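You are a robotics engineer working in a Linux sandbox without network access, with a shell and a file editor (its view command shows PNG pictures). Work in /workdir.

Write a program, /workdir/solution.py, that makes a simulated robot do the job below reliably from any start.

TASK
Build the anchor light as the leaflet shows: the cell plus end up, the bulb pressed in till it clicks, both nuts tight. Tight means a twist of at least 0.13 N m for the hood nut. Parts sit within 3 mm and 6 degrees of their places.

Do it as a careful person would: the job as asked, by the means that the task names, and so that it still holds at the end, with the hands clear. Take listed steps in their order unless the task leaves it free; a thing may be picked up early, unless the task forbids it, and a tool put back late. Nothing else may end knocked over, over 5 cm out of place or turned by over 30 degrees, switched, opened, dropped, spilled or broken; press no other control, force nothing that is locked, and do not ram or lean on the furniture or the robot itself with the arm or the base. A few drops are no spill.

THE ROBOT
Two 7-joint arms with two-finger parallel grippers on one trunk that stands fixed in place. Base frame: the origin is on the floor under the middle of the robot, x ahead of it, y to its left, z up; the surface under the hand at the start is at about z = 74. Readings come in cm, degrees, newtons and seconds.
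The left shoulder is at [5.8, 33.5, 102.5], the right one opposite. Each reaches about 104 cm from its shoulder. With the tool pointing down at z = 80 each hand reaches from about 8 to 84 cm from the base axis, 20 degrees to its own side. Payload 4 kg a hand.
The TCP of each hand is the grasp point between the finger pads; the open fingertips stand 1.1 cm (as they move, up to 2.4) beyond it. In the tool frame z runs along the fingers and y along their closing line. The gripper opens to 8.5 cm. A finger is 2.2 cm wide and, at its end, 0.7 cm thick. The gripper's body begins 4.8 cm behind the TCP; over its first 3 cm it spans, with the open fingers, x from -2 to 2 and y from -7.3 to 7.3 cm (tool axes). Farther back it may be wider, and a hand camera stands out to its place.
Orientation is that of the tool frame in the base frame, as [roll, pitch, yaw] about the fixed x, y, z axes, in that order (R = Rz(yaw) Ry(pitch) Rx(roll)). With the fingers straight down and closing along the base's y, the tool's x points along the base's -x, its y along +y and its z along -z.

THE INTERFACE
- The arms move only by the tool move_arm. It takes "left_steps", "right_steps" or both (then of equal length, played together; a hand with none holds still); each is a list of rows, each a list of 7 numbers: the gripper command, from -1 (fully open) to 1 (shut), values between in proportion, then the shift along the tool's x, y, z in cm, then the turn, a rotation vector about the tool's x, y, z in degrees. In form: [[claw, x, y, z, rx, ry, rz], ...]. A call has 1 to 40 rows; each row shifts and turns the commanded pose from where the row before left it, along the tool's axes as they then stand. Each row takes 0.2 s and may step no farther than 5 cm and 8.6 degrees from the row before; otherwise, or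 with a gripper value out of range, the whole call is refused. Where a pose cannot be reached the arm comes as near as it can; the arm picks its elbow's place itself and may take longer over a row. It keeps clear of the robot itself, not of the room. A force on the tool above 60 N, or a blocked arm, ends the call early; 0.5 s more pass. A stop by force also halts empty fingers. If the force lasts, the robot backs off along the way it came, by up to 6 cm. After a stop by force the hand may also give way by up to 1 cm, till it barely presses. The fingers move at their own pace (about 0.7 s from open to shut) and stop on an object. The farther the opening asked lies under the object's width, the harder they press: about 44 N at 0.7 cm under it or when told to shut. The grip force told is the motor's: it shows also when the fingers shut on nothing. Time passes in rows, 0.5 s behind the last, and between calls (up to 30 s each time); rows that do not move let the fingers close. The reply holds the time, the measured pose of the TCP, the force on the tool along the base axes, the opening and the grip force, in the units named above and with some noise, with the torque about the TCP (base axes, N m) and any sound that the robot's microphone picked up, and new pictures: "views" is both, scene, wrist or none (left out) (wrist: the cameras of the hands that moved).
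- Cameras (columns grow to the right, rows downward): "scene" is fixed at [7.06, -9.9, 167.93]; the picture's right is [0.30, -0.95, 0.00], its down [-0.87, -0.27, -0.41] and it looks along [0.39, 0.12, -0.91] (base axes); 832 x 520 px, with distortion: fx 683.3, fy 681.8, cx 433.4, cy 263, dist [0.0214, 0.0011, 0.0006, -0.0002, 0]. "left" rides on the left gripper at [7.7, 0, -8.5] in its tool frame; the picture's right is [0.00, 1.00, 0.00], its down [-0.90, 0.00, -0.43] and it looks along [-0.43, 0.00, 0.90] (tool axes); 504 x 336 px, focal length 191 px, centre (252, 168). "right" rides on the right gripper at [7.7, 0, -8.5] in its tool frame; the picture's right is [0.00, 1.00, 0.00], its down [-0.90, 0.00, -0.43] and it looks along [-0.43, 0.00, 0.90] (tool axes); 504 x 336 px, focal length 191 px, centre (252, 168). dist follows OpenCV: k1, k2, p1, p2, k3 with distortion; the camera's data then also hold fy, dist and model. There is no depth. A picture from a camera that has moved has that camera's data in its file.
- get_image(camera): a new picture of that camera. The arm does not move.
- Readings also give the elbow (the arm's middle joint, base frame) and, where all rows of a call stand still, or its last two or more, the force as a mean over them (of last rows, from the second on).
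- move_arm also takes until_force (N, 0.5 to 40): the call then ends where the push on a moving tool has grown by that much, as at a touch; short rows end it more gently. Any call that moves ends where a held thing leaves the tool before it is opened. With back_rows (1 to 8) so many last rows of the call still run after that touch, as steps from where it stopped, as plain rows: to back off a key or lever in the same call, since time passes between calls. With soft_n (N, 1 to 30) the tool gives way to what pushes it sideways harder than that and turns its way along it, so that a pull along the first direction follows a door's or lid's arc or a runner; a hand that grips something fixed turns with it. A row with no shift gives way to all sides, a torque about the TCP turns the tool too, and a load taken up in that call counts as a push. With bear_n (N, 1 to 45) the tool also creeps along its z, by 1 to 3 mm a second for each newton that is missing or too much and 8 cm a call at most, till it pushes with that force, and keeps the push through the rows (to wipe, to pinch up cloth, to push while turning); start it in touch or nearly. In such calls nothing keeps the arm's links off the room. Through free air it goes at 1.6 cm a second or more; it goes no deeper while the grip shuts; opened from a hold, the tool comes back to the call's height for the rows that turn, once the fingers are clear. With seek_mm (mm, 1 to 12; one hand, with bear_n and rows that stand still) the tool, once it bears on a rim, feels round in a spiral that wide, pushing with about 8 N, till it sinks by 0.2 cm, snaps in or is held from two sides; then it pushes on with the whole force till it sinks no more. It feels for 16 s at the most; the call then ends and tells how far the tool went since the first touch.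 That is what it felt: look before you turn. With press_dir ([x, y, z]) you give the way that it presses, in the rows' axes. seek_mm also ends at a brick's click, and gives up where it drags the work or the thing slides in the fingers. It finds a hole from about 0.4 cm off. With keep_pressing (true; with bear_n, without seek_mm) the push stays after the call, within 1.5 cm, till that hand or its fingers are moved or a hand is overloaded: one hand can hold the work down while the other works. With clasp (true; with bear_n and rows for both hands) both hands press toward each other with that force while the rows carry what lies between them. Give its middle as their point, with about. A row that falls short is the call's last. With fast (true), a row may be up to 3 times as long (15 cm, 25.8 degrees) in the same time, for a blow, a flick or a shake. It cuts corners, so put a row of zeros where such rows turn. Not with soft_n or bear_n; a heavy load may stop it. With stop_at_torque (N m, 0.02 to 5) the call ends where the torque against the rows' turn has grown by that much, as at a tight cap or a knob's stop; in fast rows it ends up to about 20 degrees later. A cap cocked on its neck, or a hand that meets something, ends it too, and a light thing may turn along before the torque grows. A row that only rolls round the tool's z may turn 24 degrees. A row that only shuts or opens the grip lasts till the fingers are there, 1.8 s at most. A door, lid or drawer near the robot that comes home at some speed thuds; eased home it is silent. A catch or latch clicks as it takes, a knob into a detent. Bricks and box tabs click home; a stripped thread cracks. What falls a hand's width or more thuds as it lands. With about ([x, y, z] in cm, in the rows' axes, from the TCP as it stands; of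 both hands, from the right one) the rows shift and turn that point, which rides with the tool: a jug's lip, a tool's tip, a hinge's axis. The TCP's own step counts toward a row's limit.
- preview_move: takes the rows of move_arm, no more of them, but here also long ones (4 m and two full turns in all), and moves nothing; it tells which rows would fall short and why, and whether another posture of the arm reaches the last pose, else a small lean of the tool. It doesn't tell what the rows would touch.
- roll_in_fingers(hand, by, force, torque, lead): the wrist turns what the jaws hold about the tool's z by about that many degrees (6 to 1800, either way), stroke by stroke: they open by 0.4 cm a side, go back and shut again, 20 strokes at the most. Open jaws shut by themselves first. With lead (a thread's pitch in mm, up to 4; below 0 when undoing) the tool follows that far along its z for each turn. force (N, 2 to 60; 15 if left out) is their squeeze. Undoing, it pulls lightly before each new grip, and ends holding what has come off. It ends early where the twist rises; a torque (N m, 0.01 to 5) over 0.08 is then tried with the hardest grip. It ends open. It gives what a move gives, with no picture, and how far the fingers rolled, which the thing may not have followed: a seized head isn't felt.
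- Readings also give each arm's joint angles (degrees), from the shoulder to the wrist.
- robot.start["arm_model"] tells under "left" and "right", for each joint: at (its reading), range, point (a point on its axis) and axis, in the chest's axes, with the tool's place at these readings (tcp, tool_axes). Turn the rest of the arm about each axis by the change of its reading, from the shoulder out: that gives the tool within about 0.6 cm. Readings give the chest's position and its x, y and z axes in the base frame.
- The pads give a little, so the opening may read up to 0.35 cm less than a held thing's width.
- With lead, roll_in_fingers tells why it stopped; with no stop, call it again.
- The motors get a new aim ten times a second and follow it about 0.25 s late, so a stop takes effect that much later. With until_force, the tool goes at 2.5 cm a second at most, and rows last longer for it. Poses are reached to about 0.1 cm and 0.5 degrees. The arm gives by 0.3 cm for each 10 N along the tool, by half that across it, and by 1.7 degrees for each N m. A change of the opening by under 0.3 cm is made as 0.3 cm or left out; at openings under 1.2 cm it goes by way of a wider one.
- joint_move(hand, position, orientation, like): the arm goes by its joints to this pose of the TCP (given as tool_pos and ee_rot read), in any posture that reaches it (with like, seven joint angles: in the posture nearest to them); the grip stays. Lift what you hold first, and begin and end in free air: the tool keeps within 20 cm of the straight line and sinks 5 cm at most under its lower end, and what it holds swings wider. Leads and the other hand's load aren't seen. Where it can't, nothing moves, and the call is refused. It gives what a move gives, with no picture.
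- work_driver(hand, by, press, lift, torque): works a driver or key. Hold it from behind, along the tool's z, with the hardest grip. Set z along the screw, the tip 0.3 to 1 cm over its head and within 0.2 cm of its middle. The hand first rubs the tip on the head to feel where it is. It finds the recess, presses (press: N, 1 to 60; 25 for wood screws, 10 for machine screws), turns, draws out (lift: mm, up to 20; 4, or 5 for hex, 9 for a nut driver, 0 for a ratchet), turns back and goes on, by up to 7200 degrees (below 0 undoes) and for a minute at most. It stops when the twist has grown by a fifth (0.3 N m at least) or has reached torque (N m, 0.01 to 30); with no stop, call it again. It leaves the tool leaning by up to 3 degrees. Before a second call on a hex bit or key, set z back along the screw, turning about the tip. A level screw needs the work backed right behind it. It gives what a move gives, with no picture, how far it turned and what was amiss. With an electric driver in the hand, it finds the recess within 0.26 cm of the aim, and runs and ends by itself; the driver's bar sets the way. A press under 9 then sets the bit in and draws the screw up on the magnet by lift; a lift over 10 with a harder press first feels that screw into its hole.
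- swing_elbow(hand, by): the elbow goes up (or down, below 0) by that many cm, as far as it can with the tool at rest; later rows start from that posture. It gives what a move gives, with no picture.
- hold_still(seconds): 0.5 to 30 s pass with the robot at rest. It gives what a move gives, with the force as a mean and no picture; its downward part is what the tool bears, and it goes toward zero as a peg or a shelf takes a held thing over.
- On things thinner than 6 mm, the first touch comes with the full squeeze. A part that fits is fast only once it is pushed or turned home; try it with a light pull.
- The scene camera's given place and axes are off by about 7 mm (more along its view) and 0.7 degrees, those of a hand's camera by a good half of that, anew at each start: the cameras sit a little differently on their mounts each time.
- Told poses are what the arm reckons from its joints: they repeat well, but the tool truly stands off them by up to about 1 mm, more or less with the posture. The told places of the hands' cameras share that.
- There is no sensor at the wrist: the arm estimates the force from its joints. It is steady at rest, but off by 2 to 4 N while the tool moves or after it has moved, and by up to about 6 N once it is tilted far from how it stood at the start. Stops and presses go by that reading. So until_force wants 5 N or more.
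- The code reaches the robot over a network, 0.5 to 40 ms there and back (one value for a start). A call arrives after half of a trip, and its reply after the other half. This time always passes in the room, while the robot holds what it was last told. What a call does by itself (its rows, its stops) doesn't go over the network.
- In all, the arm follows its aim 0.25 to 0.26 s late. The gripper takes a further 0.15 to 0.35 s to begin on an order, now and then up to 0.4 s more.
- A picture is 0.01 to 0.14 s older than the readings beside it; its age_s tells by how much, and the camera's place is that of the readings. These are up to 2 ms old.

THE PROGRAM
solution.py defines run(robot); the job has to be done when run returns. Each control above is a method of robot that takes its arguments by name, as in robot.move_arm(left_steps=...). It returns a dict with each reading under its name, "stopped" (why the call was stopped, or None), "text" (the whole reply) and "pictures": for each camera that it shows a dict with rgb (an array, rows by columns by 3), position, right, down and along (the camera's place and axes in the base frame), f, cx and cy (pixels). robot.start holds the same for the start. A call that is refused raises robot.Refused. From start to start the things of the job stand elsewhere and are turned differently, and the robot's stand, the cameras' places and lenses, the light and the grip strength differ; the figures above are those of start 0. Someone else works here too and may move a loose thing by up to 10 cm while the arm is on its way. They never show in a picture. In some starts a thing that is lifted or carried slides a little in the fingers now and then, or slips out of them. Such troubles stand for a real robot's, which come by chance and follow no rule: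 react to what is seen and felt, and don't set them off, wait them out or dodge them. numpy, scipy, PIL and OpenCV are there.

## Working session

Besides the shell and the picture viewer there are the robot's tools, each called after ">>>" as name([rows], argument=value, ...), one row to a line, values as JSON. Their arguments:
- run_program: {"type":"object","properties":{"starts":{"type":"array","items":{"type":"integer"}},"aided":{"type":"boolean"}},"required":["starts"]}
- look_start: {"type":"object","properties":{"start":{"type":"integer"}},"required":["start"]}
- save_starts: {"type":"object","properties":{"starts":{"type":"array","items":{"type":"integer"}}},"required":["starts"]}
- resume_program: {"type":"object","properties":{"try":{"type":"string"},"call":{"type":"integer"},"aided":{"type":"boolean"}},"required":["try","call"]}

Start 0 reads:
time: 0.0
left_tool_pos: [43.07, 16.24, 109.34]
left_ee_rot: [180.0, 0.0, -180.0]
left_force: [0.0, 0.0, 0.0]
left_torque: [0.0, 0.0, 0.0]
left_finger_gap: 8.51
left_gripper_force: 0.1
left_joint angles: [-16.5, 22.4, -60.8, 81.5, 19.5, 87.3, 136.7]
left_elbow: [20.69, 38.16, 141.61]
right_tool_pos: [49.85, -29.02, 100.25]
right_ee_rot: [-180.0, -0.1, -180.0]
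right_force: [0.0, 0.0, 0.0]
right_torque: [0.0, 0.0, 0.0]
right_finger_gap: 8.51
right_gripper_force: 0.1
right_joint angles: [-29.8, 29.8, -54.7, 88.5, 24.8, 74.7, 152.0]
right_elbow: [23.4, -43.9, 139.31]
chest position: [0.01, -0.0, 102.45]
chest axes: [[1.0, 0.0, 0.0], [0.0, 1.0, 0.0], [0.0, 0.0, 1.0]]
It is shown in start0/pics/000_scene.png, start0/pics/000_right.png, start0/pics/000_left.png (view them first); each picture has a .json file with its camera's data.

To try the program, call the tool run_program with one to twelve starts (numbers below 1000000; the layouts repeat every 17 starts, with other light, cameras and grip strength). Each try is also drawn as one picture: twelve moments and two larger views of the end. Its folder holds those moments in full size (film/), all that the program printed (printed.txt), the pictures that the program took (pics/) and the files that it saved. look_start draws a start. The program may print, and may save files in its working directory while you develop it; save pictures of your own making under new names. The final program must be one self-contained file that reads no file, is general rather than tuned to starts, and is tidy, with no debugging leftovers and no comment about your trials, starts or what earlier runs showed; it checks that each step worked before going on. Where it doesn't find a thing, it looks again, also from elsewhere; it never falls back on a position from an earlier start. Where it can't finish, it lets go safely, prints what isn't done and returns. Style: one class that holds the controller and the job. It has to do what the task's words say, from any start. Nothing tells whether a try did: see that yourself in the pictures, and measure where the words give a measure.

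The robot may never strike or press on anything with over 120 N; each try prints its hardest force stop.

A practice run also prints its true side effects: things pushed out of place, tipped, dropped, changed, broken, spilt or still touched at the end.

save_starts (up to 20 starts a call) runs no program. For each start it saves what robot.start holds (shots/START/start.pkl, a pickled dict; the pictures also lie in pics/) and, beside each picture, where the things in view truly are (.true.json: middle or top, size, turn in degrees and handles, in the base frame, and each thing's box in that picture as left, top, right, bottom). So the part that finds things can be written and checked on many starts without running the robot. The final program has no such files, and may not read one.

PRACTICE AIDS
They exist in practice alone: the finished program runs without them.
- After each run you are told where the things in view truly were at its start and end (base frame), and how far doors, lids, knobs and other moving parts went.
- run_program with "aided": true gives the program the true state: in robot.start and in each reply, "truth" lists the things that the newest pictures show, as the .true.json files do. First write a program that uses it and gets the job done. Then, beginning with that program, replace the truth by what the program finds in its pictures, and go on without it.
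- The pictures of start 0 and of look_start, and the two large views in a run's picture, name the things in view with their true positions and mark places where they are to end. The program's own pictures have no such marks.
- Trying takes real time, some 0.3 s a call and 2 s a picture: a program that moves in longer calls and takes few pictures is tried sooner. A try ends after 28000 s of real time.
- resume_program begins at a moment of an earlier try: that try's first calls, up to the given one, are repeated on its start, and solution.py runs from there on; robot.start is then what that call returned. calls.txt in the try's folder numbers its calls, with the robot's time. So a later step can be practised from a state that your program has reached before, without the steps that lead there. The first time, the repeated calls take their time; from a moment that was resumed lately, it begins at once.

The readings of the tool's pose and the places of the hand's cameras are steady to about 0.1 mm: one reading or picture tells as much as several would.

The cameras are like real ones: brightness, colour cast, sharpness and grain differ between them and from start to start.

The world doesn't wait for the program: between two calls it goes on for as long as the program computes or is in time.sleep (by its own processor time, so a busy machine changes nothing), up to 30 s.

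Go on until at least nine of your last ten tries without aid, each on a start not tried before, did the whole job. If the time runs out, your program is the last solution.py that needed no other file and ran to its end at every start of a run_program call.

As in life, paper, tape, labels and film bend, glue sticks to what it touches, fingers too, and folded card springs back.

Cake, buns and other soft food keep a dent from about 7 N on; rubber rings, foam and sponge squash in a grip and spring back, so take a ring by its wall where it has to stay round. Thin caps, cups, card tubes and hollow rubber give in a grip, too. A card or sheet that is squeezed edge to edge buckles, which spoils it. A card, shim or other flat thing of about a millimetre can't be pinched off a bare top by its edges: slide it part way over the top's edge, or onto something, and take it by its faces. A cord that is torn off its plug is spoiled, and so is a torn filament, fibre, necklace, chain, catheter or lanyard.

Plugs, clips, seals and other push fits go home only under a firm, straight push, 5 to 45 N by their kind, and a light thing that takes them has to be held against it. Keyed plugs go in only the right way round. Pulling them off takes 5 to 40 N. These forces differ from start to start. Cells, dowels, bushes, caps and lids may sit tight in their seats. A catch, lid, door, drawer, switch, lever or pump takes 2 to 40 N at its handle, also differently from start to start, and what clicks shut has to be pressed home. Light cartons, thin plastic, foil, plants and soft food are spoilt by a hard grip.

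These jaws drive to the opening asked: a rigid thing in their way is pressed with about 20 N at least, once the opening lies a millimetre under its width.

```bash
cd /workdir; ls -laR . | head -50; cat start0/pics/*.json
```

```text
.:
total 16
drwxr-xr-x  4 agent agent 4096 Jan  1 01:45 .
drwxr-xr-x 22 root  root  4096 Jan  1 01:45 ..
drwxr-xr-x  2 agent agent 4096 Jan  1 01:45 pics
drwxr-xr-x  3 agent agent 4096 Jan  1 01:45 start0

./pics:
total 8
drwxr-xr-x 2 agent agent 4096 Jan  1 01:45 .
drwxr-xr-x 4 agent agent 4096 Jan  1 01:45 ..

./start0:
total 12
drwxr-xr-x 3 agent agent 4096 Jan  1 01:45 .
drwxr-xr-x 4 agent agent 4096 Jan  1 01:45 ..
drwxr-xr-x 2 agent agent 4096 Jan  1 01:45 pics

./start0/pics:
total 1092
drwxr-xr-x 2 agent agent   4096 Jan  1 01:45 .
drwxr-xr-x 3 agent agent   4096 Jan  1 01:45 ..
-rw-r--r-- 1 agent agent    193 Jan  1  1970 000_left.json
-rw-r--r-- 1 agent agent 225188 Jan  1  1970 000_left.png
-rw-r--r-- 1 agent agent    192 Jan  1  1970 000_right.json
-rw-r--r-- 1 agent agent 255951 Jan  1  1970 000_right.png
-rw-r--r-- 1 agent agent    272 Jan  1  1970 000_scene.json
-rw-r--r-- 1 agent agent 612235 Jan  1  1970 000_scene.png
{"position": [35.36, 16.18, 117.82], "right": [-0.0018, 1.0, -0.0007], "down": [0.9026, 0.002, 0.4303], "along": [0.4303, 0.0002, -0.9026], "f": 191.1, "cx": 252.0, "cy": 168.0, "age_s": 0.031}{"position": [42.24, -29.04, 108.63], "right": [-0.0013, 1.0, -0.0007], "down": [0.9029, 0.0015, 0.4298], "along": [0.4298, -0.0, -0.9029], "f": 191.1, "cx": 252.0, "cy": 168.0, "age_s": 0.03}{"position": [7.06, -9.9, 167.93], "right": [0.3004, -0.9538, 0.0], "down": [-0.8707, -0.2742, -0.4083], "along": [0.3895, 0.1227, -0.9128], "f": 683.3, "cx": 433.4, "cy": 263.0, "fy": 681.8, "dist": [0.0214, 0.0011, 0.0006, -0.0002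, 0], "model": "radial", "age_s": 0.019}
```

View /workdir/start0/pics/000_scene.png

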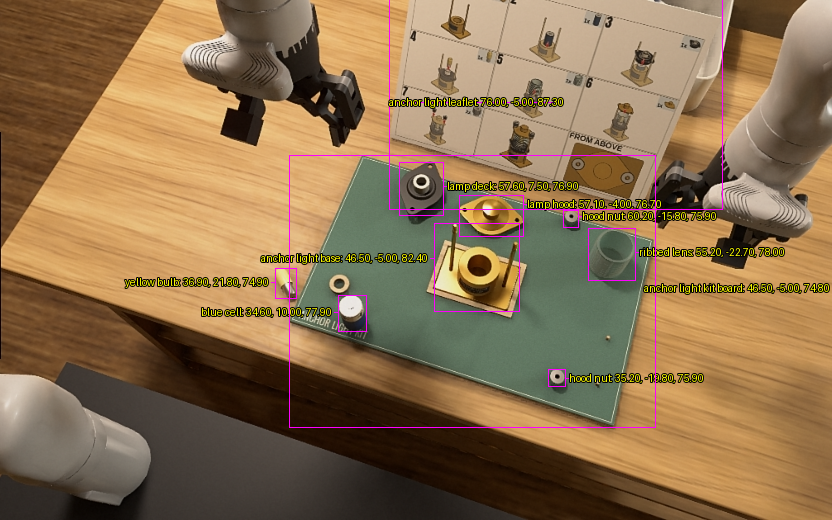

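View /workdir/start0/pics/000_right.png

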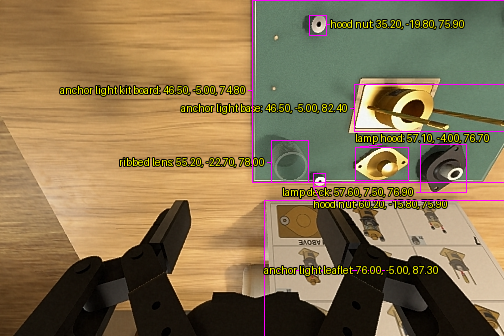

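View /workdir/start0/pics/000_left.png

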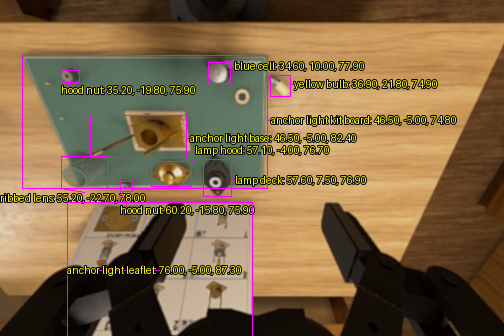

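>>> save_starts(starts=[0,1,2,3,4,5,6,7,8,9,10,11,12,13,14,15,16])

```text
shots/0: start.pkl, pics/000_scene.true.json, pics/000_right.true.json, pics/000_left.true.json
shots/1: start.pkl, pics/000_scene.true.json, pics/000_right.true.json, pics/000_left.true.json
shots/2: start.pkl, pics/000_scene.true.json, pics/000_right.true.json, pics/000_left.true.json
shots/3: start.pkl, pics/000_scene.true.json, pics/000_right.true.json, pics/000_left.true.json
shots/4: start.pkl, pics/000_scene.true.json, pics/000_right.true.json, pics/000_left.true.json
shots/5: start.pkl, pics/000_scene.true.json, pics/000_right.true.json, pics/000_left.true.json
shots/6: start.pkl, pics/000_scene.true.json, pics/000_right.true.json, pics/000_left.true.json
shots/7: start.pkl, pics/000_scene.true.json, pics/000_right.true.json, pics/000_left.true.json
shots/8: start.pkl, pics/000_scene.true.json, pics/000_right.true.json, pics/000_left.true.json
shots/9: start.pkl, pics/000_scene.true.json, pics/000_right.true.json, pics/000_left.true.json
shots/10: start.pkl, pics/000_scene.true.json, pics/000_right.true.json, pics/000_left.true.json
shots/11: start.pkl, pics/000_scene.true.json, pics/000_right.true.json, pics/000_left.true.json
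shots/12: start.pkl, pics/000_scene.true.json, pics/000_right.true.json, pics/000_left.true.json
shots/13: start.pkl, pics/000_scene.true.json, pics/000_right.true.json, pics/000_left.true.json
shots/14: start.pkl, pics/000_scene.true.json, pics/000_right.true.json, pics/000_left.true.json
shots/15: start.pkl, pics/000_scene.true.json, pics/000_right.true.json, pics/000_left.true.json
shots/16: start.pkl, pics/000_scene.true.json, pics/000_right.true.json, pics/000_left.true.json
```

```bash
cd /workdir; ls shots shots/0 shots/0/pics; cat shots/0/pics/*scene*.true.json; nproc; free -g; python3 -c "import numpy, scipy, cv2, PIL; print(numpy.__version__, scipy.__version__, cv2.__version__, PIL.__version__)"; python3 --version; pip list 2>/dev/null
```

```text
shots:
0
1
10
11
12
13
14
15
16
2
3
4
5
6
7
8
9

shots/0:
pics
start.pkl

shots/0/pics:
000_left.json
000_left.png
000_left.true.json
000_right.json
000_right.png
000_right.true.json
000_scene.json
000_scene.png
000_scene.true.json
{"time_s": 0.0, "things": [{"name": "blue cell", "centre": [34.6, 10.0, 77.9], "size": [3.3, 3.3, 6.1], "yaw": 121.0, "tilt": 0, "foot_top_z": [74.9, 81.0], "box": [338, 295, 366, 331]}, {"name": "lamp deck", "centre": [57.6, 7.5, 76.9], "size": [10.0, 6.9, 4.0], "yaw": -1.0, "tilt": 0, "foot_top_z": [74.9, 78.9], "box": [399, 162, 443, 215]}, {"name": "ribbed lens", "centre": [55.2, -22.7, 78.0], "size": [5.6, 5.6, 6.2], "yaw": 166.0, "tilt": 0, "foot_top_z": [74.9, 81.1], "box": [588, 228, 635, 280]}, {"name": "lamp hood", "centre": [57.1, -4.0, 76.7], "size": [10.0, 6.9, 3.6], "yaw": 96.0, "tilt": 0, "foot_top_z": [74.9, 78.5], "box": [459, 195, 523, 236]}, {"name": "yellow bulb", "centre": [36.9, 21.8, 74.9], "size": [1.9, 1.9, 4.7], "yaw": 138.0, "tilt": 90, "foot_top_z": [73.6, 76.3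], "box": [275, 268, 296, 298]}, {"name": "hood nut", "centre": [35.2, -19.8, 75.9], "size": [2.1, 2.1, 2.0], "yaw": -117.0, "tilt": 0, "foot_top_z": [74.9, 76.9], "box": [548, 369, 565, 386]}, {"name": "hood nut", "centre": [60.2, -15.8, 75.9], "size": [2.1, 2.1, 2.0], "yaw": 149.0, "tilt": 0, "foot_top_z": [74.9, 76.9], "box": [563, 210, 578, 227]}, {"name": "anchor light base", "centre": [46.5, -5.0, 82.4], "size": [11.2, 7.2, 15.0], "yaw": -90.0, "tilt": 0, "foot_top_z": [74.9, 89.9], "box": [434, 223, 519, 311]}, {"name": "anchor light kit board", "centre": [46.5, -5.0, 74.8], "size": [48.0, 30.0, 1.7], "yaw": -90.0, "tilt": 0, "foot_top_z": [74.0, 75.7], "box": [289, 155, 655, 427]}, {"name": "anchor light leaflet", "centre": [76.0, -5.0, 87.3], "size": [42.0, 19.3, 26.5], "yaw": -90.0, "tilt": 0, "foot_top_z": [74.0, 100.5], "box": [389, -5, 722, 209]}]}2
               total        used        free      shared  buff/cache   available
Mem:               3           0           3           0           0           3
Swap:              0           0           0
2.3.5 1.16.1 4.12.0 12.3.0
Python 3.13.15
```

```bash
cd /workdir; cat > /tmp/a.py <<'E'
import json,pickle,numpy as np
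from PIL import Image
for s in range(17):
    print('start',s)
    seen={}
    for c in ['scene','left','right']:
        for t in json.load(open(f'shots/{s}/pics/000_{c}.true.json'))['things']:
            seen[(t['name'],tuple(t['centre']))]=t
    for t in seen.values():
        print('   ',{k:v for k,v in t.items() if k!='box'}.values().__repr__()[12:])
d=pickle.load(open('shots/0/start.pkl','rb'))
for k,v in d.items():
    if k=='pictures':
        for c,p in v.items(): print(c,{a:(b if a!='rgb' else b.shape) for a,b in p.items()})
    else: print(k,v)
ims=[Image.open(f'shots/{s}/pics/000_scene.png') for s in range(17)]
for j in range(0,17,6):
    W=Image.new('RGB',(832*2,520*3))
    for i,im in enumerate(ims[j:j+6]): W.paste(im,((i%2)*832,(i//2)*520))
    W.save(f'/tmp/m{j//6}.png')
E
python3 /tmp/a.py
```

```text
start 0
    ['blue cell', [34.6, 10.0, 77.9], [3.3, 3.3, 6.1], 121.0, 0, [74.9, 81.0]])
    ['lamp deck', [57.6, 7.5, 76.9], [10.0, 6.9, 4.0], -1.0, 0, [74.9, 78.9]])
    ['ribbed lens', [55.2, -22.7, 78.0], [5.6, 5.6, 6.2], 166.0, 0, [74.9, 81.1]])
    ['lamp hood', [57.1, -4.0, 76.7], [10.0, 6.9, 3.6], 96.0, 0, [74.9, 78.5]])
    ['yellow bulb', [36.9, 21.8, 74.9], [1.9, 1.9, 4.7], 138.0, 90, [73.6, 76.3]])
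    ['hood nut', [35.2, -19.8, 75.9], [2.1, 2.1, 2.0], -117.0, 0, [74.9, 76.9]])
    ['hood nut', [60.2, -15.8, 75.9], [2.1, 2.1, 2.0], 149.0, 0, [74.9, 76.9]])
    ['anchor light base', [46.5, -5.0, 82.4], [11.2, 7.2, 15.0], -90.0, 0, [74.9, 89.9]])
    ['anchor light kit board', [46.5, -5.0, 74.8], [48.0, 30.0, 1.7], -90.0, 0, [74.0, 75.7]])
    ['anchor light leaflet', [76.0, -5.0, 87.3], [42.0, 19.3, 26.5], -90.0, 0, [74.0, 100.5]])
start 1
    ['blue cell', [37.3, -1.0, 77.9], [3.3, 3.3, 6.1], -167.0, 0, [74.9, 81.0]])
    ['lamp deck', [48.0, 13.0, 76.9], [10.0, 6.9, 4.0], -158.0, 0, [74.9, 78.9]])
    ['ribbed lens', [38.2, -17.6, 78.0], [5.6, 5.6, 6.2], -53.0, 0, [74.9, 81.1]])
    ['lamp hood', [43.3, -29.2, 75.8], [10.0, 6.9, 3.6], -21.0, 0, [74.0, 77.6]])
    ['yellow bulb', [47.9, 21.1, 75.8], [1.9, 1.9, 4.7], -46.0, 90, [74.9, 76.8]])
    ['hood nut', [65.5, -4.8, 75.9], [2.1, 2.1, 2.0], 56.0, 0, [74.9, 76.9]])
    ['hood nut', [61.6, 6.2, 75.9], [2.1, 2.1, 2.0], 60.0, 0, [74.9, 76.9]])
    ['anchor light base', [51.5, 0.0, 82.4], [11.2, 7.2, 15.0], -90.0, 0, [74.9, 89.9]])
    ['anchor light kit board', [51.5, 0.0, 74.8], [48.0, 30.0, 1.7], -90.0, 0, [74.0, 75.7]])
    ['anchor light leaflet', [79.5, 0.9, 87.3], [42.0, 19.3, 26.5], -94.0, 0, [74.0, 100.5]])
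start 2
    ['blue cell', [27.1, 0.5, 75.6], [3.3, 3.3, 6.1], 90.0, 90, [73.4, 77.8]])
    ['lamp deck', [32.6, -18.4, 76.9], [10.0, 6.9, 4.0], -95.0, 0, [74.9, 78.9]])
    ['ribbed lens', [57.0, -40.7, 77.1], [5.6, 5.6, 6.2], 157.0, 0, [74.0, 80.2]])
    ['lamp hood', [41.4, -41.7, 75.8], [10.0, 6.9, 3.6], 50.0, 0, [74.0, 77.6]])
    ['yellow bulb', [48.1, 12.8, 75.8], [1.9, 1.9, 4.7], -173.0, 90, [74.9, 76.8]])
    ['hood nut', [51.3, -21.8, 75.9], [2.1, 2.1, 2.0], 178.0, 0, [74.9, 76.9]])
    ['hood nut', [47.0, -18.9, 75.9], [2.1, 2.1, 2.0], -151.0, 0, [74.9, 76.9]])
    ['anchor light base', [46.5, -10.0, 82.4], [11.2, 7.2, 15.0], -90.0, 0, [74.9, 89.9]])
    ['anchor light leaflet', [74.5, -8.8, 87.3], [42.0, 19.3, 26.5], -88.0, 0, [74.0, 100.5]])
    ['anchor light kit board', [46.5, -10.0, 74.8], [48.0, 30.0, 1.7], -90.0, 0, [74.0, 75.7]])
start 3
    ['blue cell', [30.9, 14.1, 77.9], [3.3, 3.3, 6.1], 142.0, 0, [74.9, 81.0]])
    ['lamp deck', [44.1, 17.8, 76.9], [10.0, 6.9, 4.0], 50.0, 0, [74.9, 78.9]])
    ['ribbed lens', [37.7, -19.3, 78.0], [5.6, 5.6, 6.2], -168.0, 0, [74.9, 81.1]])
    ['lamp hood', [30.2, 2.2, 76.7], [10.0, 6.9, 3.6], -156.0, 0, [74.9, 78.5]])
    ['yellow bulb', [28.0, 21.7, 75.8], [1.9, 1.9, 4.7], 119.0, 90, [74.9, 76.8]])
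    ['hood nut', [56.0, -17.6, 75.9], [2.1, 2.1, 2.0], 55.0, 0, [74.9, 76.9]])
    ['hood nut', [31.4, -30.6, 75.0], [2.1, 2.1, 2.0], -84.0, 0, [74.0, 76.0]])
    ['anchor light base', [41.5, 0.0, 82.4], [11.2, 7.2, 15.0], -90.0, 0, [74.9, 89.9]])
    ['anchor light kit board', [41.5, 0.0, 74.8], [48.0, 30.0, 1.7], -90.0, 0, [74.0, 75.7]])
    ['anchor light leaflet', [69.4, -5.2, 87.3], [42.0, 19.3, 26.5], -89.0, 0, [74.0, 100.5]])
start 4
    ['blue cell', [32.0, -7.0, 77.9], [3.3, 3.3, 6.1], -24.0, 0, [74.9, 81.0]])
    ['lamp deck', [48.4, 14.8, 76.9], [10.0, 6.9, 4.0], -17.0, 0, [74.9, 78.9]])
    ['ribbed lens', [57.7, 4.2, 78.0], [5.6, 5.6, 6.2], -10.0, 0, [74.9, 81.1]])
    ['lamp hood', [34.4, 7.6, 76.7], [10.0, 6.9, 3.6], 106.0, 0, [74.9, 78.5]])
    ['yellow bulb', [59.4, 21.0, 75.8], [1.9, 1.9, 4.7], -78.0, 90, [74.9, 76.8]])
    ['hood nut', [52.0, -15.5, 75.9], [2.1, 2.1, 2.0], -31.0, 0, [74.9, 76.9]])
    ['hood nut', [47.4, -19.1, 75.9], [2.1, 2.1, 2.0], -77.0, 0, [74.9, 76.9]])
    ['anchor light base', [46.5, 0.0, 82.4], [11.2, 7.2, 15.0], -90.0, 0, [74.9, 89.9]])
    ['anchor light kit board', [46.5, 0.0, 74.8], [48.0, 30.0, 1.7], -90.0, 0, [74.0, 75.7]])
    ['anchor light leaflet', [74.2, 10.5, 87.3], [42.0, 19.3, 26.5], -93.0, 0, [74.0, 100.5]])
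start 5
    ['blue cell', [33.8, 15.3, 77.9], [3.3, 3.3, 6.1], -174.0, 0, [74.9, 81.0]])
    ['lamp deck', [30.2, 25.6, 76.6], [10.0, 6.9, 4.0], 98.0, 13, [73.7, 79.5]])
    ['ribbed lens', [37.0, -5.4, 78.0], [5.6, 5.6, 6.2], 71.0, 0, [74.9, 81.1]])
    ['lamp hood', [50.3, -8.6, 76.7], [10.0, 6.9, 3.6], 103.0, 0, [74.9, 78.5]])
    ['yellow bulb', [44.5, 32.5, 74.9], [1.9, 1.9, 4.7], -61.0, 90, [74.0, 75.9]])
    ['hood nut', [54.7, 11.8, 75.9], [2.1, 2.1, 2.0], 15.0, 0, [74.9, 76.9]])
    ['hood nut', [52.9, 2.9, 75.9], [2.1, 2.1, 2.0], 119.0, 0, [74.9, 76.9]])
    ['anchor light base', [46.5, 5.0, 82.4], [11.2, 7.2, 15.0], -90.0, 0, [74.9, 89.9]])
    ['anchor light kit board', [46.5, 5.0, 74.8], [48.0, 30.0, 1.7], -90.0, 0, [74.0, 75.7]])
    ['anchor light leaflet', [74.2, 11.2, 87.3], [42.0, 19.3, 26.5], -86.0, 0, [74.0, 100.5]])
start 6
    ['blue cell', [52.7, 9.9, 77.9], [3.3, 3.3, 6.1], -174.0, 0, [74.9, 81.0]])
    ['lamp deck', [65.4, 8.9, 76.9], [10.0, 6.9, 4.0], -79.0, 0, [74.9, 78.9]])
    ['ribbed lens', [51.2, -35.9, 77.1], [5.6, 5.6, 6.2], 24.0, 0, [74.0, 80.2]])
    ['lamp hood', [38.3, -3.7, 76.7], [10.0, 6.9, 3.6], -66.0, 0, [74.9, 78.5]])
    ['yellow bulb', [39.8, 15.2, 75.8], [1.9, 1.9, 4.7], -109.0, 90, [74.9, 76.8]])
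    ['hood nut', [57.8, -8.6, 75.9], [2.1, 2.1, 2.0], 31.0, 0, [74.9, 76.9]])
    ['hood nut', [56.1, -15.3, 75.9], [2.1, 2.1, 2.0], 75.0, 0, [74.9, 76.9]])
    ['anchor light base', [51.5, -5.0, 82.4], [11.2, 7.2, 15.0], -90.0, 0, [74.9, 89.9]])
    ['anchor light kit board', [51.5, -5.0, 74.8], [48.0, 30.0, 1.7], -90.0, 0, [74.0, 75.7]])
start 7
    ['blue cell', [27.8, 6.7, 77.9], [3.3, 3.3, 6.1], 111.0, 0, [74.9, 81.0]])
    ['lamp deck', [49.0, 20.0, 76.9], [10.0, 6.9, 4.0], 104.0, 0, [74.9, 78.9]])
    ['ribbed lens', [30.1, -9.3, 78.0], [5.6, 5.6, 6.2], -102.0, 0, [74.9, 81.1]])
    ['lamp hood', [51.0, -13.4, 76.7], [10.0, 6.9, 3.6], 127.0, 0, [74.9, 78.5]])
    ['yellow bulb', [35.6, 27.2, 75.8], [1.9, 1.9, 4.7], 152.0, 90, [74.9, 76.8]])
    ['hood nut', [53.9, -3.6, 75.9], [2.1, 2.1, 2.0], -172.0, 0, [74.9, 76.9]])
    ['hood nut', [41.1, -8.9, 75.9], [2.1, 2.1, 2.0], 111.0, 0, [74.9, 76.9]])
    ['anchor light base', [41.5, 5.0, 82.4], [11.2, 7.2, 15.0], -90.0, 0, [74.9, 89.9]])
    ['anchor light leaflet', [69.4, 6.1, 87.3], [42.0, 19.3, 26.5], -94.0, 0, [74.0, 100.5]])
    ['anchor light kit board', [41.5, 5.0, 74.8], [48.0, 30.0, 1.7], -90.0, 0, [74.0, 75.7]])
start 8
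    ['blue cell', [35.6, 10.2, 77.9], [3.3, 3.3, 6.1], -112.0, 0, [74.9, 81.0]])
    ['lamp deck', [45.9, 14.5, 76.9], [10.0, 6.9, 4.0], -175.0, 0, [74.9, 78.9]])
    ['ribbed lens', [35.8, 1.4, 78.0], [5.6, 5.6, 6.2], -105.0, 0, [74.9, 81.1]])
    ['lamp hood', [54.9, -12.7, 76.7], [10.0, 6.9, 3.6], -151.0, 0, [74.9, 78.5]])
    ['yellow bulb', [47.7, 27.3, 74.9], [1.9, 1.9, 4.7], 53.0, 90, [74.0, 75.9]])
    ['hood nut', [42.5, -31.8, 75.0], [2.1, 2.1, 2.0], -167.0, 0, [74.0, 76.0]])
    ['hood nut', [41.5, -23.2, 75.9], [2.1, 2.1, 2.0], -38.0, 0, [74.9, 76.9]])
    ['anchor light base', [46.5, 0.0, 82.4], [11.2, 7.2, 15.0], -90.0, 0, [74.9, 89.9]])
    ['anchor light kit board', [46.5, 0.0, 74.8], [48.0, 30.0, 1.7], -90.0, 0, [74.0, 75.7]])
    ['anchor light leaflet', [73.8, 0.6, 87.3], [42.0, 19.3, 26.5], -93.0, 0, [74.0, 100.5]])
start 9
    ['blue cell', [40.9, 18.5, 77.9], [3.3, 3.3, 6.1], -179.0, 0, [74.9, 81.0]])
    ['lamp deck', [64.1, 21.9, 76.9], [10.0, 6.9, 4.0], 167.0, 0, [74.9, 78.9]])
    ['ribbed lens', [43.8, -10.9, 78.0], [5.6, 5.6, 6.2], 91.0, 0, [74.9, 81.1]])
    ['lamp hood', [64.1, 7.5, 76.7], [10.0, 6.9, 3.6], 39.0, 0, [74.9, 78.5]])
    ['yellow bulb', [55.5, 28.1, 75.8], [1.9, 1.9, 4.7], -62.0, 90, [74.9, 76.8]])
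    ['hood nut', [47.6, -27.8, 75.0], [2.1, 2.1, 2.0], 25.0, 0, [74.0, 76.0]])
    ['hood nut', [65.5, -3.1, 75.9], [2.1, 2.1, 2.0], 136.0, 0, [74.9, 76.9]])
    ['anchor light base', [51.5, 5.0, 82.4], [11.2, 7.2, 15.0], -90.0, 0, [74.9, 89.9]])
    ['anchor light kit board', [51.5, 5.0, 74.8], [48.0, 30.0, 1.7], -90.0, 0, [74.0, 75.7]])
start 10
    ['blue cell', [41.1, 5.0, 77.9], [3.3, 3.3, 6.1], -16.0, 0, [74.9, 81.0]])
    ['lamp deck', [33.0, 10.1, 76.9], [10.0, 6.9, 4.0], 106.0, 0, [74.9, 78.9]])
    ['ribbed lens', [55.1, -15.4, 78.0], [5.6, 5.6, 6.2], -78.0, 0, [74.9, 81.1]])
    ['lamp hood', [41.7, -37.8, 75.8], [10.0, 6.9, 3.6], 153.0, 0, [74.0, 77.6]])
    ['yellow bulb', [43.6, 15.0, 75.8], [1.9, 1.9, 4.7], -105.0, 90, [74.9, 76.8]])
    ['hood nut', [57.7, -28.8, 75.9], [2.1, 2.1, 2.0], 117.0, 0, [74.9, 76.9]])
    ['hood nut', [61.0, 0.9, 75.9], [2.1, 2.1, 2.0], -160.0, 0, [74.9, 76.9]])
    ['anchor light base', [46.5, -5.0, 82.4], [11.2, 7.2, 15.0], -90.0, 0, [74.9, 89.9]])
    ['anchor light kit board', [46.5, -5.0, 74.8], [48.0, 30.0, 1.7], -90.0, 0, [74.0, 75.7]])
    ['anchor light leaflet', [75.5, -9.4, 87.3], [42.0, 19.3, 26.5], -89.0, 0, [74.0, 100.5]])
start 11
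    ['blue cell', [21.6, 21.1, 75.6], [3.3, 3.3, 6.1], -88.0, 90, [73.3, 78.0]])
    ['lamp deck', [52.2, 21.0, 76.9], [10.0, 6.9, 4.0], 161.0, 0, [74.9, 78.9]])
    ['ribbed lens', [28.1, 12.7, 78.0], [5.6, 5.6, 6.2], -89.0, 0, [74.9, 81.1]])
    ['lamp hood', [53.5, -7.4, 76.7], [10.0, 6.9, 3.6], -47.0, 0, [74.9, 78.5]])
    ['yellow bulb', [39.0, 28.2, 75.8], [1.9, 1.9, 4.7], 103.0, 90, [74.9, 76.8]])
    ['hood nut', [38.9, -6.4, 75.9], [2.1, 2.1, 2.0], 13.0, 0, [74.9, 76.9]])
    ['hood nut', [28.1, 1.4, 75.9], [2.1, 2.1, 2.0], 35.0, 0, [74.9, 76.9]])
    ['anchor light base', [41.5, 10.0, 82.4], [11.2, 7.2, 15.0], -90.0, 0, [74.9, 89.9]])
    ['anchor light kit board', [41.5, 10.0, 74.8], [48.0, 30.0, 1.7], -90.0, 0, [74.0, 75.7]])
    ['anchor light leaflet', [71.0, 10.0, 87.3], [42.0, 19.3, 26.5], -90.0, 0, [74.0, 100.5]])
start 12
    ['blue cell', [35.8, 21.3, 77.9], [3.3, 3.3, 6.1], 17.0, 0, [74.9, 81.0]])
    ['lamp deck', [48.5, 19.0, 76.9], [10.0, 6.9, 4.0], 57.0, 0, [74.9, 78.9]])
    ['ribbed lens', [49.1, -4.7, 78.0], [5.6, 5.6, 6.2], -88.0, 0, [74.9, 81.1]])
    ['lamp hood', [32.2, 6.6, 76.7], [10.0, 6.9, 3.6], -85.0, 0, [74.9, 78.5]])
    ['yellow bulb', [31.3, 32.7, 74.9], [1.9, 1.9, 4.7], 135.0, 90, [74.0, 75.9]])
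    ['hood nut', [53.6, 1.7, 75.9], [2.1, 2.1, 2.0], -156.0, 0, [74.9, 76.9]])
    ['hood nut', [33.9, -22.4, 75.0], [2.1, 2.1, 2.0], 82.0, 0, [74.0, 76.0]])
    ['anchor light leaflet', [69.2, 5.9, 87.3], [42.0, 19.3, 26.5], -89.0, 0, [74.0, 100.5]])
    ['anchor light base', [41.5, 5.0, 82.4], [11.2, 7.2, 15.0], -90.0, 0, [74.9, 89.9]])
    ['anchor light kit board', [41.5, 5.0, 74.8], [48.0, 30.0, 1.7], -90.0, 0, [74.0, 75.7]])
start 13
    ['blue cell', [59.5, 20.7, 77.9], [3.3, 3.3, 6.1], -23.0, 0, [74.9, 81.0]])
    ['lamp deck', [47.1, 20.2, 76.9], [10.0, 6.9, 4.0], 81.0, 0, [74.9, 78.9]])
    ['ribbed lens', [37.2, -18.8, 78.0], [5.6, 5.6, 6.2], -97.0, 0, [74.9, 81.1]])
    ['lamp hood', [50.0, -11.4, 76.7], [10.0, 6.9, 3.6], 29.0, 0, [74.9, 78.5]])
    ['yellow bulb', [39.1, 35.1, 75.0], [1.9, 1.9, 4.7], -56.0, 90, [73.6, 76.3]])
    ['hood nut', [61.4, -2.3, 75.9], [2.1, 2.1, 2.0], -176.0, 0, [74.9, 76.9]])
    ['hood nut', [59.5, 5.1, 75.9], [2.1, 2.1, 2.0], -79.0, 0, [74.9, 76.9]])
    ['anchor light base', [46.5, 5.0, 82.4], [11.2, 7.2, 15.0], -90.0, 0, [74.9, 89.9]])
    ['anchor light kit board', [46.5, 5.0, 74.8], [48.0, 30.0, 1.7], -90.0, 0, [74.0, 75.7]])
    ['anchor light leaflet', [75.0, 8.3, 87.3], [42.0, 19.3, 26.5], -89.0, 0, [74.0, 100.5]])
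start 14
    ['blue cell', [40.4, -0.7, 77.9], [3.3, 3.3, 6.1], 159.0, 0, [74.9, 81.0]])
    ['lamp deck', [55.3, 6.9, 76.9], [10.0, 6.9, 4.0], -121.0, 0, [74.9, 78.9]])
    ['ribbed lens', [59.2, -9.5, 78.0], [5.6, 5.6, 6.2], -126.0, 0, [74.9, 81.1]])
    ['lamp hood', [42.1, -21.3, 76.7], [10.0, 6.9, 3.6], -177.0, 0, [74.9, 78.5]])
    ['yellow bulb', [33.3, 12.2, 75.8], [1.9, 1.9, 4.7], 49.0, 90, [74.9, 76.8]])
    ['hood nut', [47.3, -32.2, 75.9], [2.1, 2.1, 2.0], -121.0, 0, [74.9, 76.9]])
    ['hood nut', [60.9, -35.8, 75.0], [2.1, 2.1, 2.0], -11.0, 90, [73.6, 76.3]])
    ['anchor light base', [46.5, -10.0, 82.4], [11.2, 7.2, 15.0], -90.0, 0, [74.9, 89.9]])
    ['anchor light kit board', [46.5, -10.0, 74.8], [48.0, 30.0, 1.7], -90.0, 0, [74.0, 75.7]])
    ['anchor light leaflet', [76.0, -10.0, 87.3], [42.0, 19.3, 26.5], -90.0, 0, [74.0, 100.5]])
start 15
    ['blue cell', [27.6, -12.7, 77.9], [3.3, 3.3, 6.1], 103.0, 0, [74.9, 81.0]])
    ['lamp deck', [29.9, 7.7, 76.9], [10.0, 6.9, 4.0], 91.0, 0, [74.9, 78.9]])
    ['ribbed lens', [35.5, -42.9, 77.1], [5.6, 5.6, 6.2], 114.0, 0, [74.0, 80.2]])
    ['lamp hood', [52.9, -17.7, 76.7], [10.0, 6.9, 3.6], -154.0, 0, [74.9, 78.5]])
    ['yellow bulb', [30.9, 21.4, 75.0], [1.9, 1.9, 4.7], -46.0, 90, [73.8, 76.1]])
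    ['hood nut', [55.6, -26.1, 75.9], [2.1, 2.1, 2.0], -19.0, 0, [74.9, 76.9]])
    ['hood nut', [35.7, -28.1, 75.9], [2.1, 2.1, 2.0], 89.0, 0, [74.9, 76.9]])
    ['anchor light base', [41.5, -10.0, 82.4], [11.2, 7.2, 15.0], -90.0, 0, [74.9, 89.9]])
    ['anchor light kit board', [41.5, -10.0, 74.8], [48.0, 30.0, 1.7], -90.0, 0, [74.0, 75.7]])
    ['anchor light leaflet', [71.0, -10.0, 87.3], [42.0, 19.3, 26.5], -90.0, 0, [74.0, 100.5]])
start 16
    ['blue cell', [43.1, 18.6, 77.9], [3.3, 3.3, 6.1], 10.0, 0, [74.9, 81.0]])
    ['lamp deck', [55.1, 22.4, 76.9], [10.0, 6.9, 4.0], -35.0, 0, [74.9, 78.9]])
    ['ribbed lens', [47.0, -26.6, 77.1], [5.6, 5.6, 6.2], 33.0, 0, [74.0, 80.2]])
    ['lamp hood', [46.3, 3.8, 76.7], [10.0, 6.9, 3.6], 0.0, 0, [74.9, 78.5]])
    ['yellow bulb', [42.9, 31.3, 74.9], [1.9, 1.9, 4.7], 130.0, 90, [73.9, 76.0]])
    ['hood nut', [46.5, -5.7, 75.9], [2.1, 2.1, 2.0], -118.0, 0, [74.9, 76.9]])
    ['hood nut', [69.3, 11.7, 75.9], [2.1, 2.1, 2.0], 78.0, 0, [74.9, 76.9]])
    ['anchor light base', [56.5, 5.0, 82.4], [11.2, 7.2, 15.0], -90.0, 0, [74.9, 89.9]])
    ['anchor light kit board', [56.5, 5.0, 74.8], [48.0, 30.0, 1.7], -90.0, 0, [74.0, 75.7]])
stopped None
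text time: 0.0
left_tool_pos: [43.07, 16.24, 109.34]
left_ee_rot: [180.0, 0.0, -180.0]
left_force: [0.0, 0.0, 0.0]
left_torque: [0.0, 0.0, 0.0]
left_finger_gap: 8.51
left_gripper_force: 0.1
left_joint angles: [-16.5, 22.4, -60.8, 81.5, 19.5, 87.3, 136.7]
left_elbow: [20.69, 38.16, 141.61]
right_tool_pos: [49.85, -29.02, 100.25]
right_ee_rot: [-180.0, -0.1, -180.0]
right_force: [0.0, 0.0, 0.0]
right_torque: [0.0, 0.0, 0.0]
right_finger_gap: 8.51
right_gripper_force: 0.1
right_joint angles: [-29.8, 29.8, -54.7, 88.5, 24.8, 74.7, 152.0]
right_elbow: [23.4, -43.9, 139.31]
chest position: [0.01, -0.0, 102.45]
chest axes: [[1.0, 0.0, 0.0], [0.0, 1.0, 0.0], [0.0, 0.0, 1.0]]
time 0.0
left_tool_pos [43.07, 16.24, 109.34]
left_ee_rot [180.0, 0.0, -180.0]
left_force [0.0, 0.0, 0.0]
left_torque [0.0, 0.0, 0.0]
left_finger_gap 8.51
left_gripper_force 0.1
left_joint angles [-16.5, 22.4, -60.8, 81.5, 19.5, 87.3, 136.7]
left_elbow [20.69, 38.16, 141.61]
right_tool_pos [49.85, -29.02, 100.25]
right_ee_rot [-180.0, -0.1, -180.0]
right_force [0.0, 0.0, 0.0]
right_torque [0.0, 0.0, 0.0]
right_finger_gap 8.51
right_gripper_force 0.1
right_joint angles [-29.8, 29.8, -54.7, 88.5, 24.8, 74.7, 152.0]
right_elbow [23.4, -43.9, 139.31]
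chest position [0.01, -0.0, 102.45]
chest axes [[1.0, 0.0, 0.0], [0.0, 1.0, 0.0], [0.0, 0.0, 1.0]]
scene {'position': array([  7.06,  -9.9 , 167.93]), 'right': array([ 0.3004, -0.9538,  0.    ]), 'down': array([-0.8707, -0.2742, -0.4083]), 'along': array([ 0.3895,  0.1227, -0.9128]), 'f': 683.3, 'cx': 433.4, 'cy': 263.0, 'fy': 681.8, 'dist': array([ 0.0214,  0.0011,  0.0006, -0.0002,  0.    ]), 'model': 'radial', 'age_s': 0.019, 'rgb': (520, 832, 3)}
right {'position': array([ 42.24, -29.04, 108.63]), 'right': array([-1.3e-03,  1.0e+00, -7.0e-04]), 'down': array([0.9029, 0.0015, 0.4298]), 'along': array([ 0.4298, -0.    , -0.9029]), 'f': 191.1, 'cx': 252.0, 'cy': 168.0, 'age_s': 0.03, 'rgb': (336, 504, 3)}
left {'position': array([ 35.36,  16.18, 117.82]), 'right': array([-1.8e-03,  1.0e+00, -7.0e-04]), 'down': array([0.9026, 0.002 , 0.4303]), 'along': array([ 4.303e-01,  2.000e-04, -9.026e-01]), 'f': 191.1, 'cx': 252.0, 'cy': 168.0, 'age_s': 0.031, 'rgb': (336, 504, 3)}
arm_model {'left': {'at': [-16.5, 22.44, -60.81, 81.54, 19.49, 87.26, 136.67], 'range': [[-175.0, 175.0], [-126.0, 126.0], [-175.0, 175.0], [2.0, 145.0], [-175.0, 175.0], [-117.0, 117.0], [-175.0, 175.0]], 'point': [[6.0, 33.0, -12.84], [5.85, 33.52, 0.0], [13.37, 36.41, 19.44], [20.66, 38.24, 39.1], [35.4, 23.52, 38.31], [43.09, 16.24, 37.8], [43.07, 16.24, 21.05]], 'axis': [[0.0, 0.0, -1.0], [-0.284, 0.9588, 0.0], [0.366, 0.1084, 0.9243], [0.6351, 0.6968, -0.3333], [0.7266, -0.6854, -0.0482], [0.6862, 0.7274, 0.0], [-0.0003, 0.0003, -1.0]], 'slides': [False, False, False, False, False, False, False], 'tcp': [43.06, 16.24, 6.85], 'tool_axes': [[-1.0, 0.0, 0.0003], [0.0, 1.0, 0.0003], [-0.0003, 0.0003, -1.0]]}, 'right': {'at': [-29.75, 29.79, -54.7, 88.51, 24.81, 74.71, 151.97], 'range': [[-175.0, 175.0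], [-126.0, 126.0], [-175.0, 175.0], [2.0, 145.0], [-175.0, 175.0], [-117.0, 117.0], [-175.0, 175.0]], 'point': [[6.0, -33.0, -12.84], [5.73, -33.47, 0.0], [14.49, -39.21, 18.26], [23.36, -43.85, 36.77], [40.89, -33.86, 31.52], [49.9, -29.05, 28.72], [49.87, -29.02, 11.97]], 'axis': [[0.0, 0.0, 1.0], [0.4963, 0.8682, 0.0], [-0.4313, 0.2466, -0.8678], [-0.3282, 0.8532, 0.4055], [-0.8513, -0.4532, 0.2644], [-0.4697, 0.8828, 0.0009], [0.0011, -0.0004, 1.0]], 'slides': [False, False, False, False, False, False, False], 'tcp': [49.86, -29.02, -2.23], 'tool_axes': [[-1.0, 0.0003, 0.0011], [0.0003, 1.0, 0.0004], [-0.0011, 0.0004, -1.0]]}}
```

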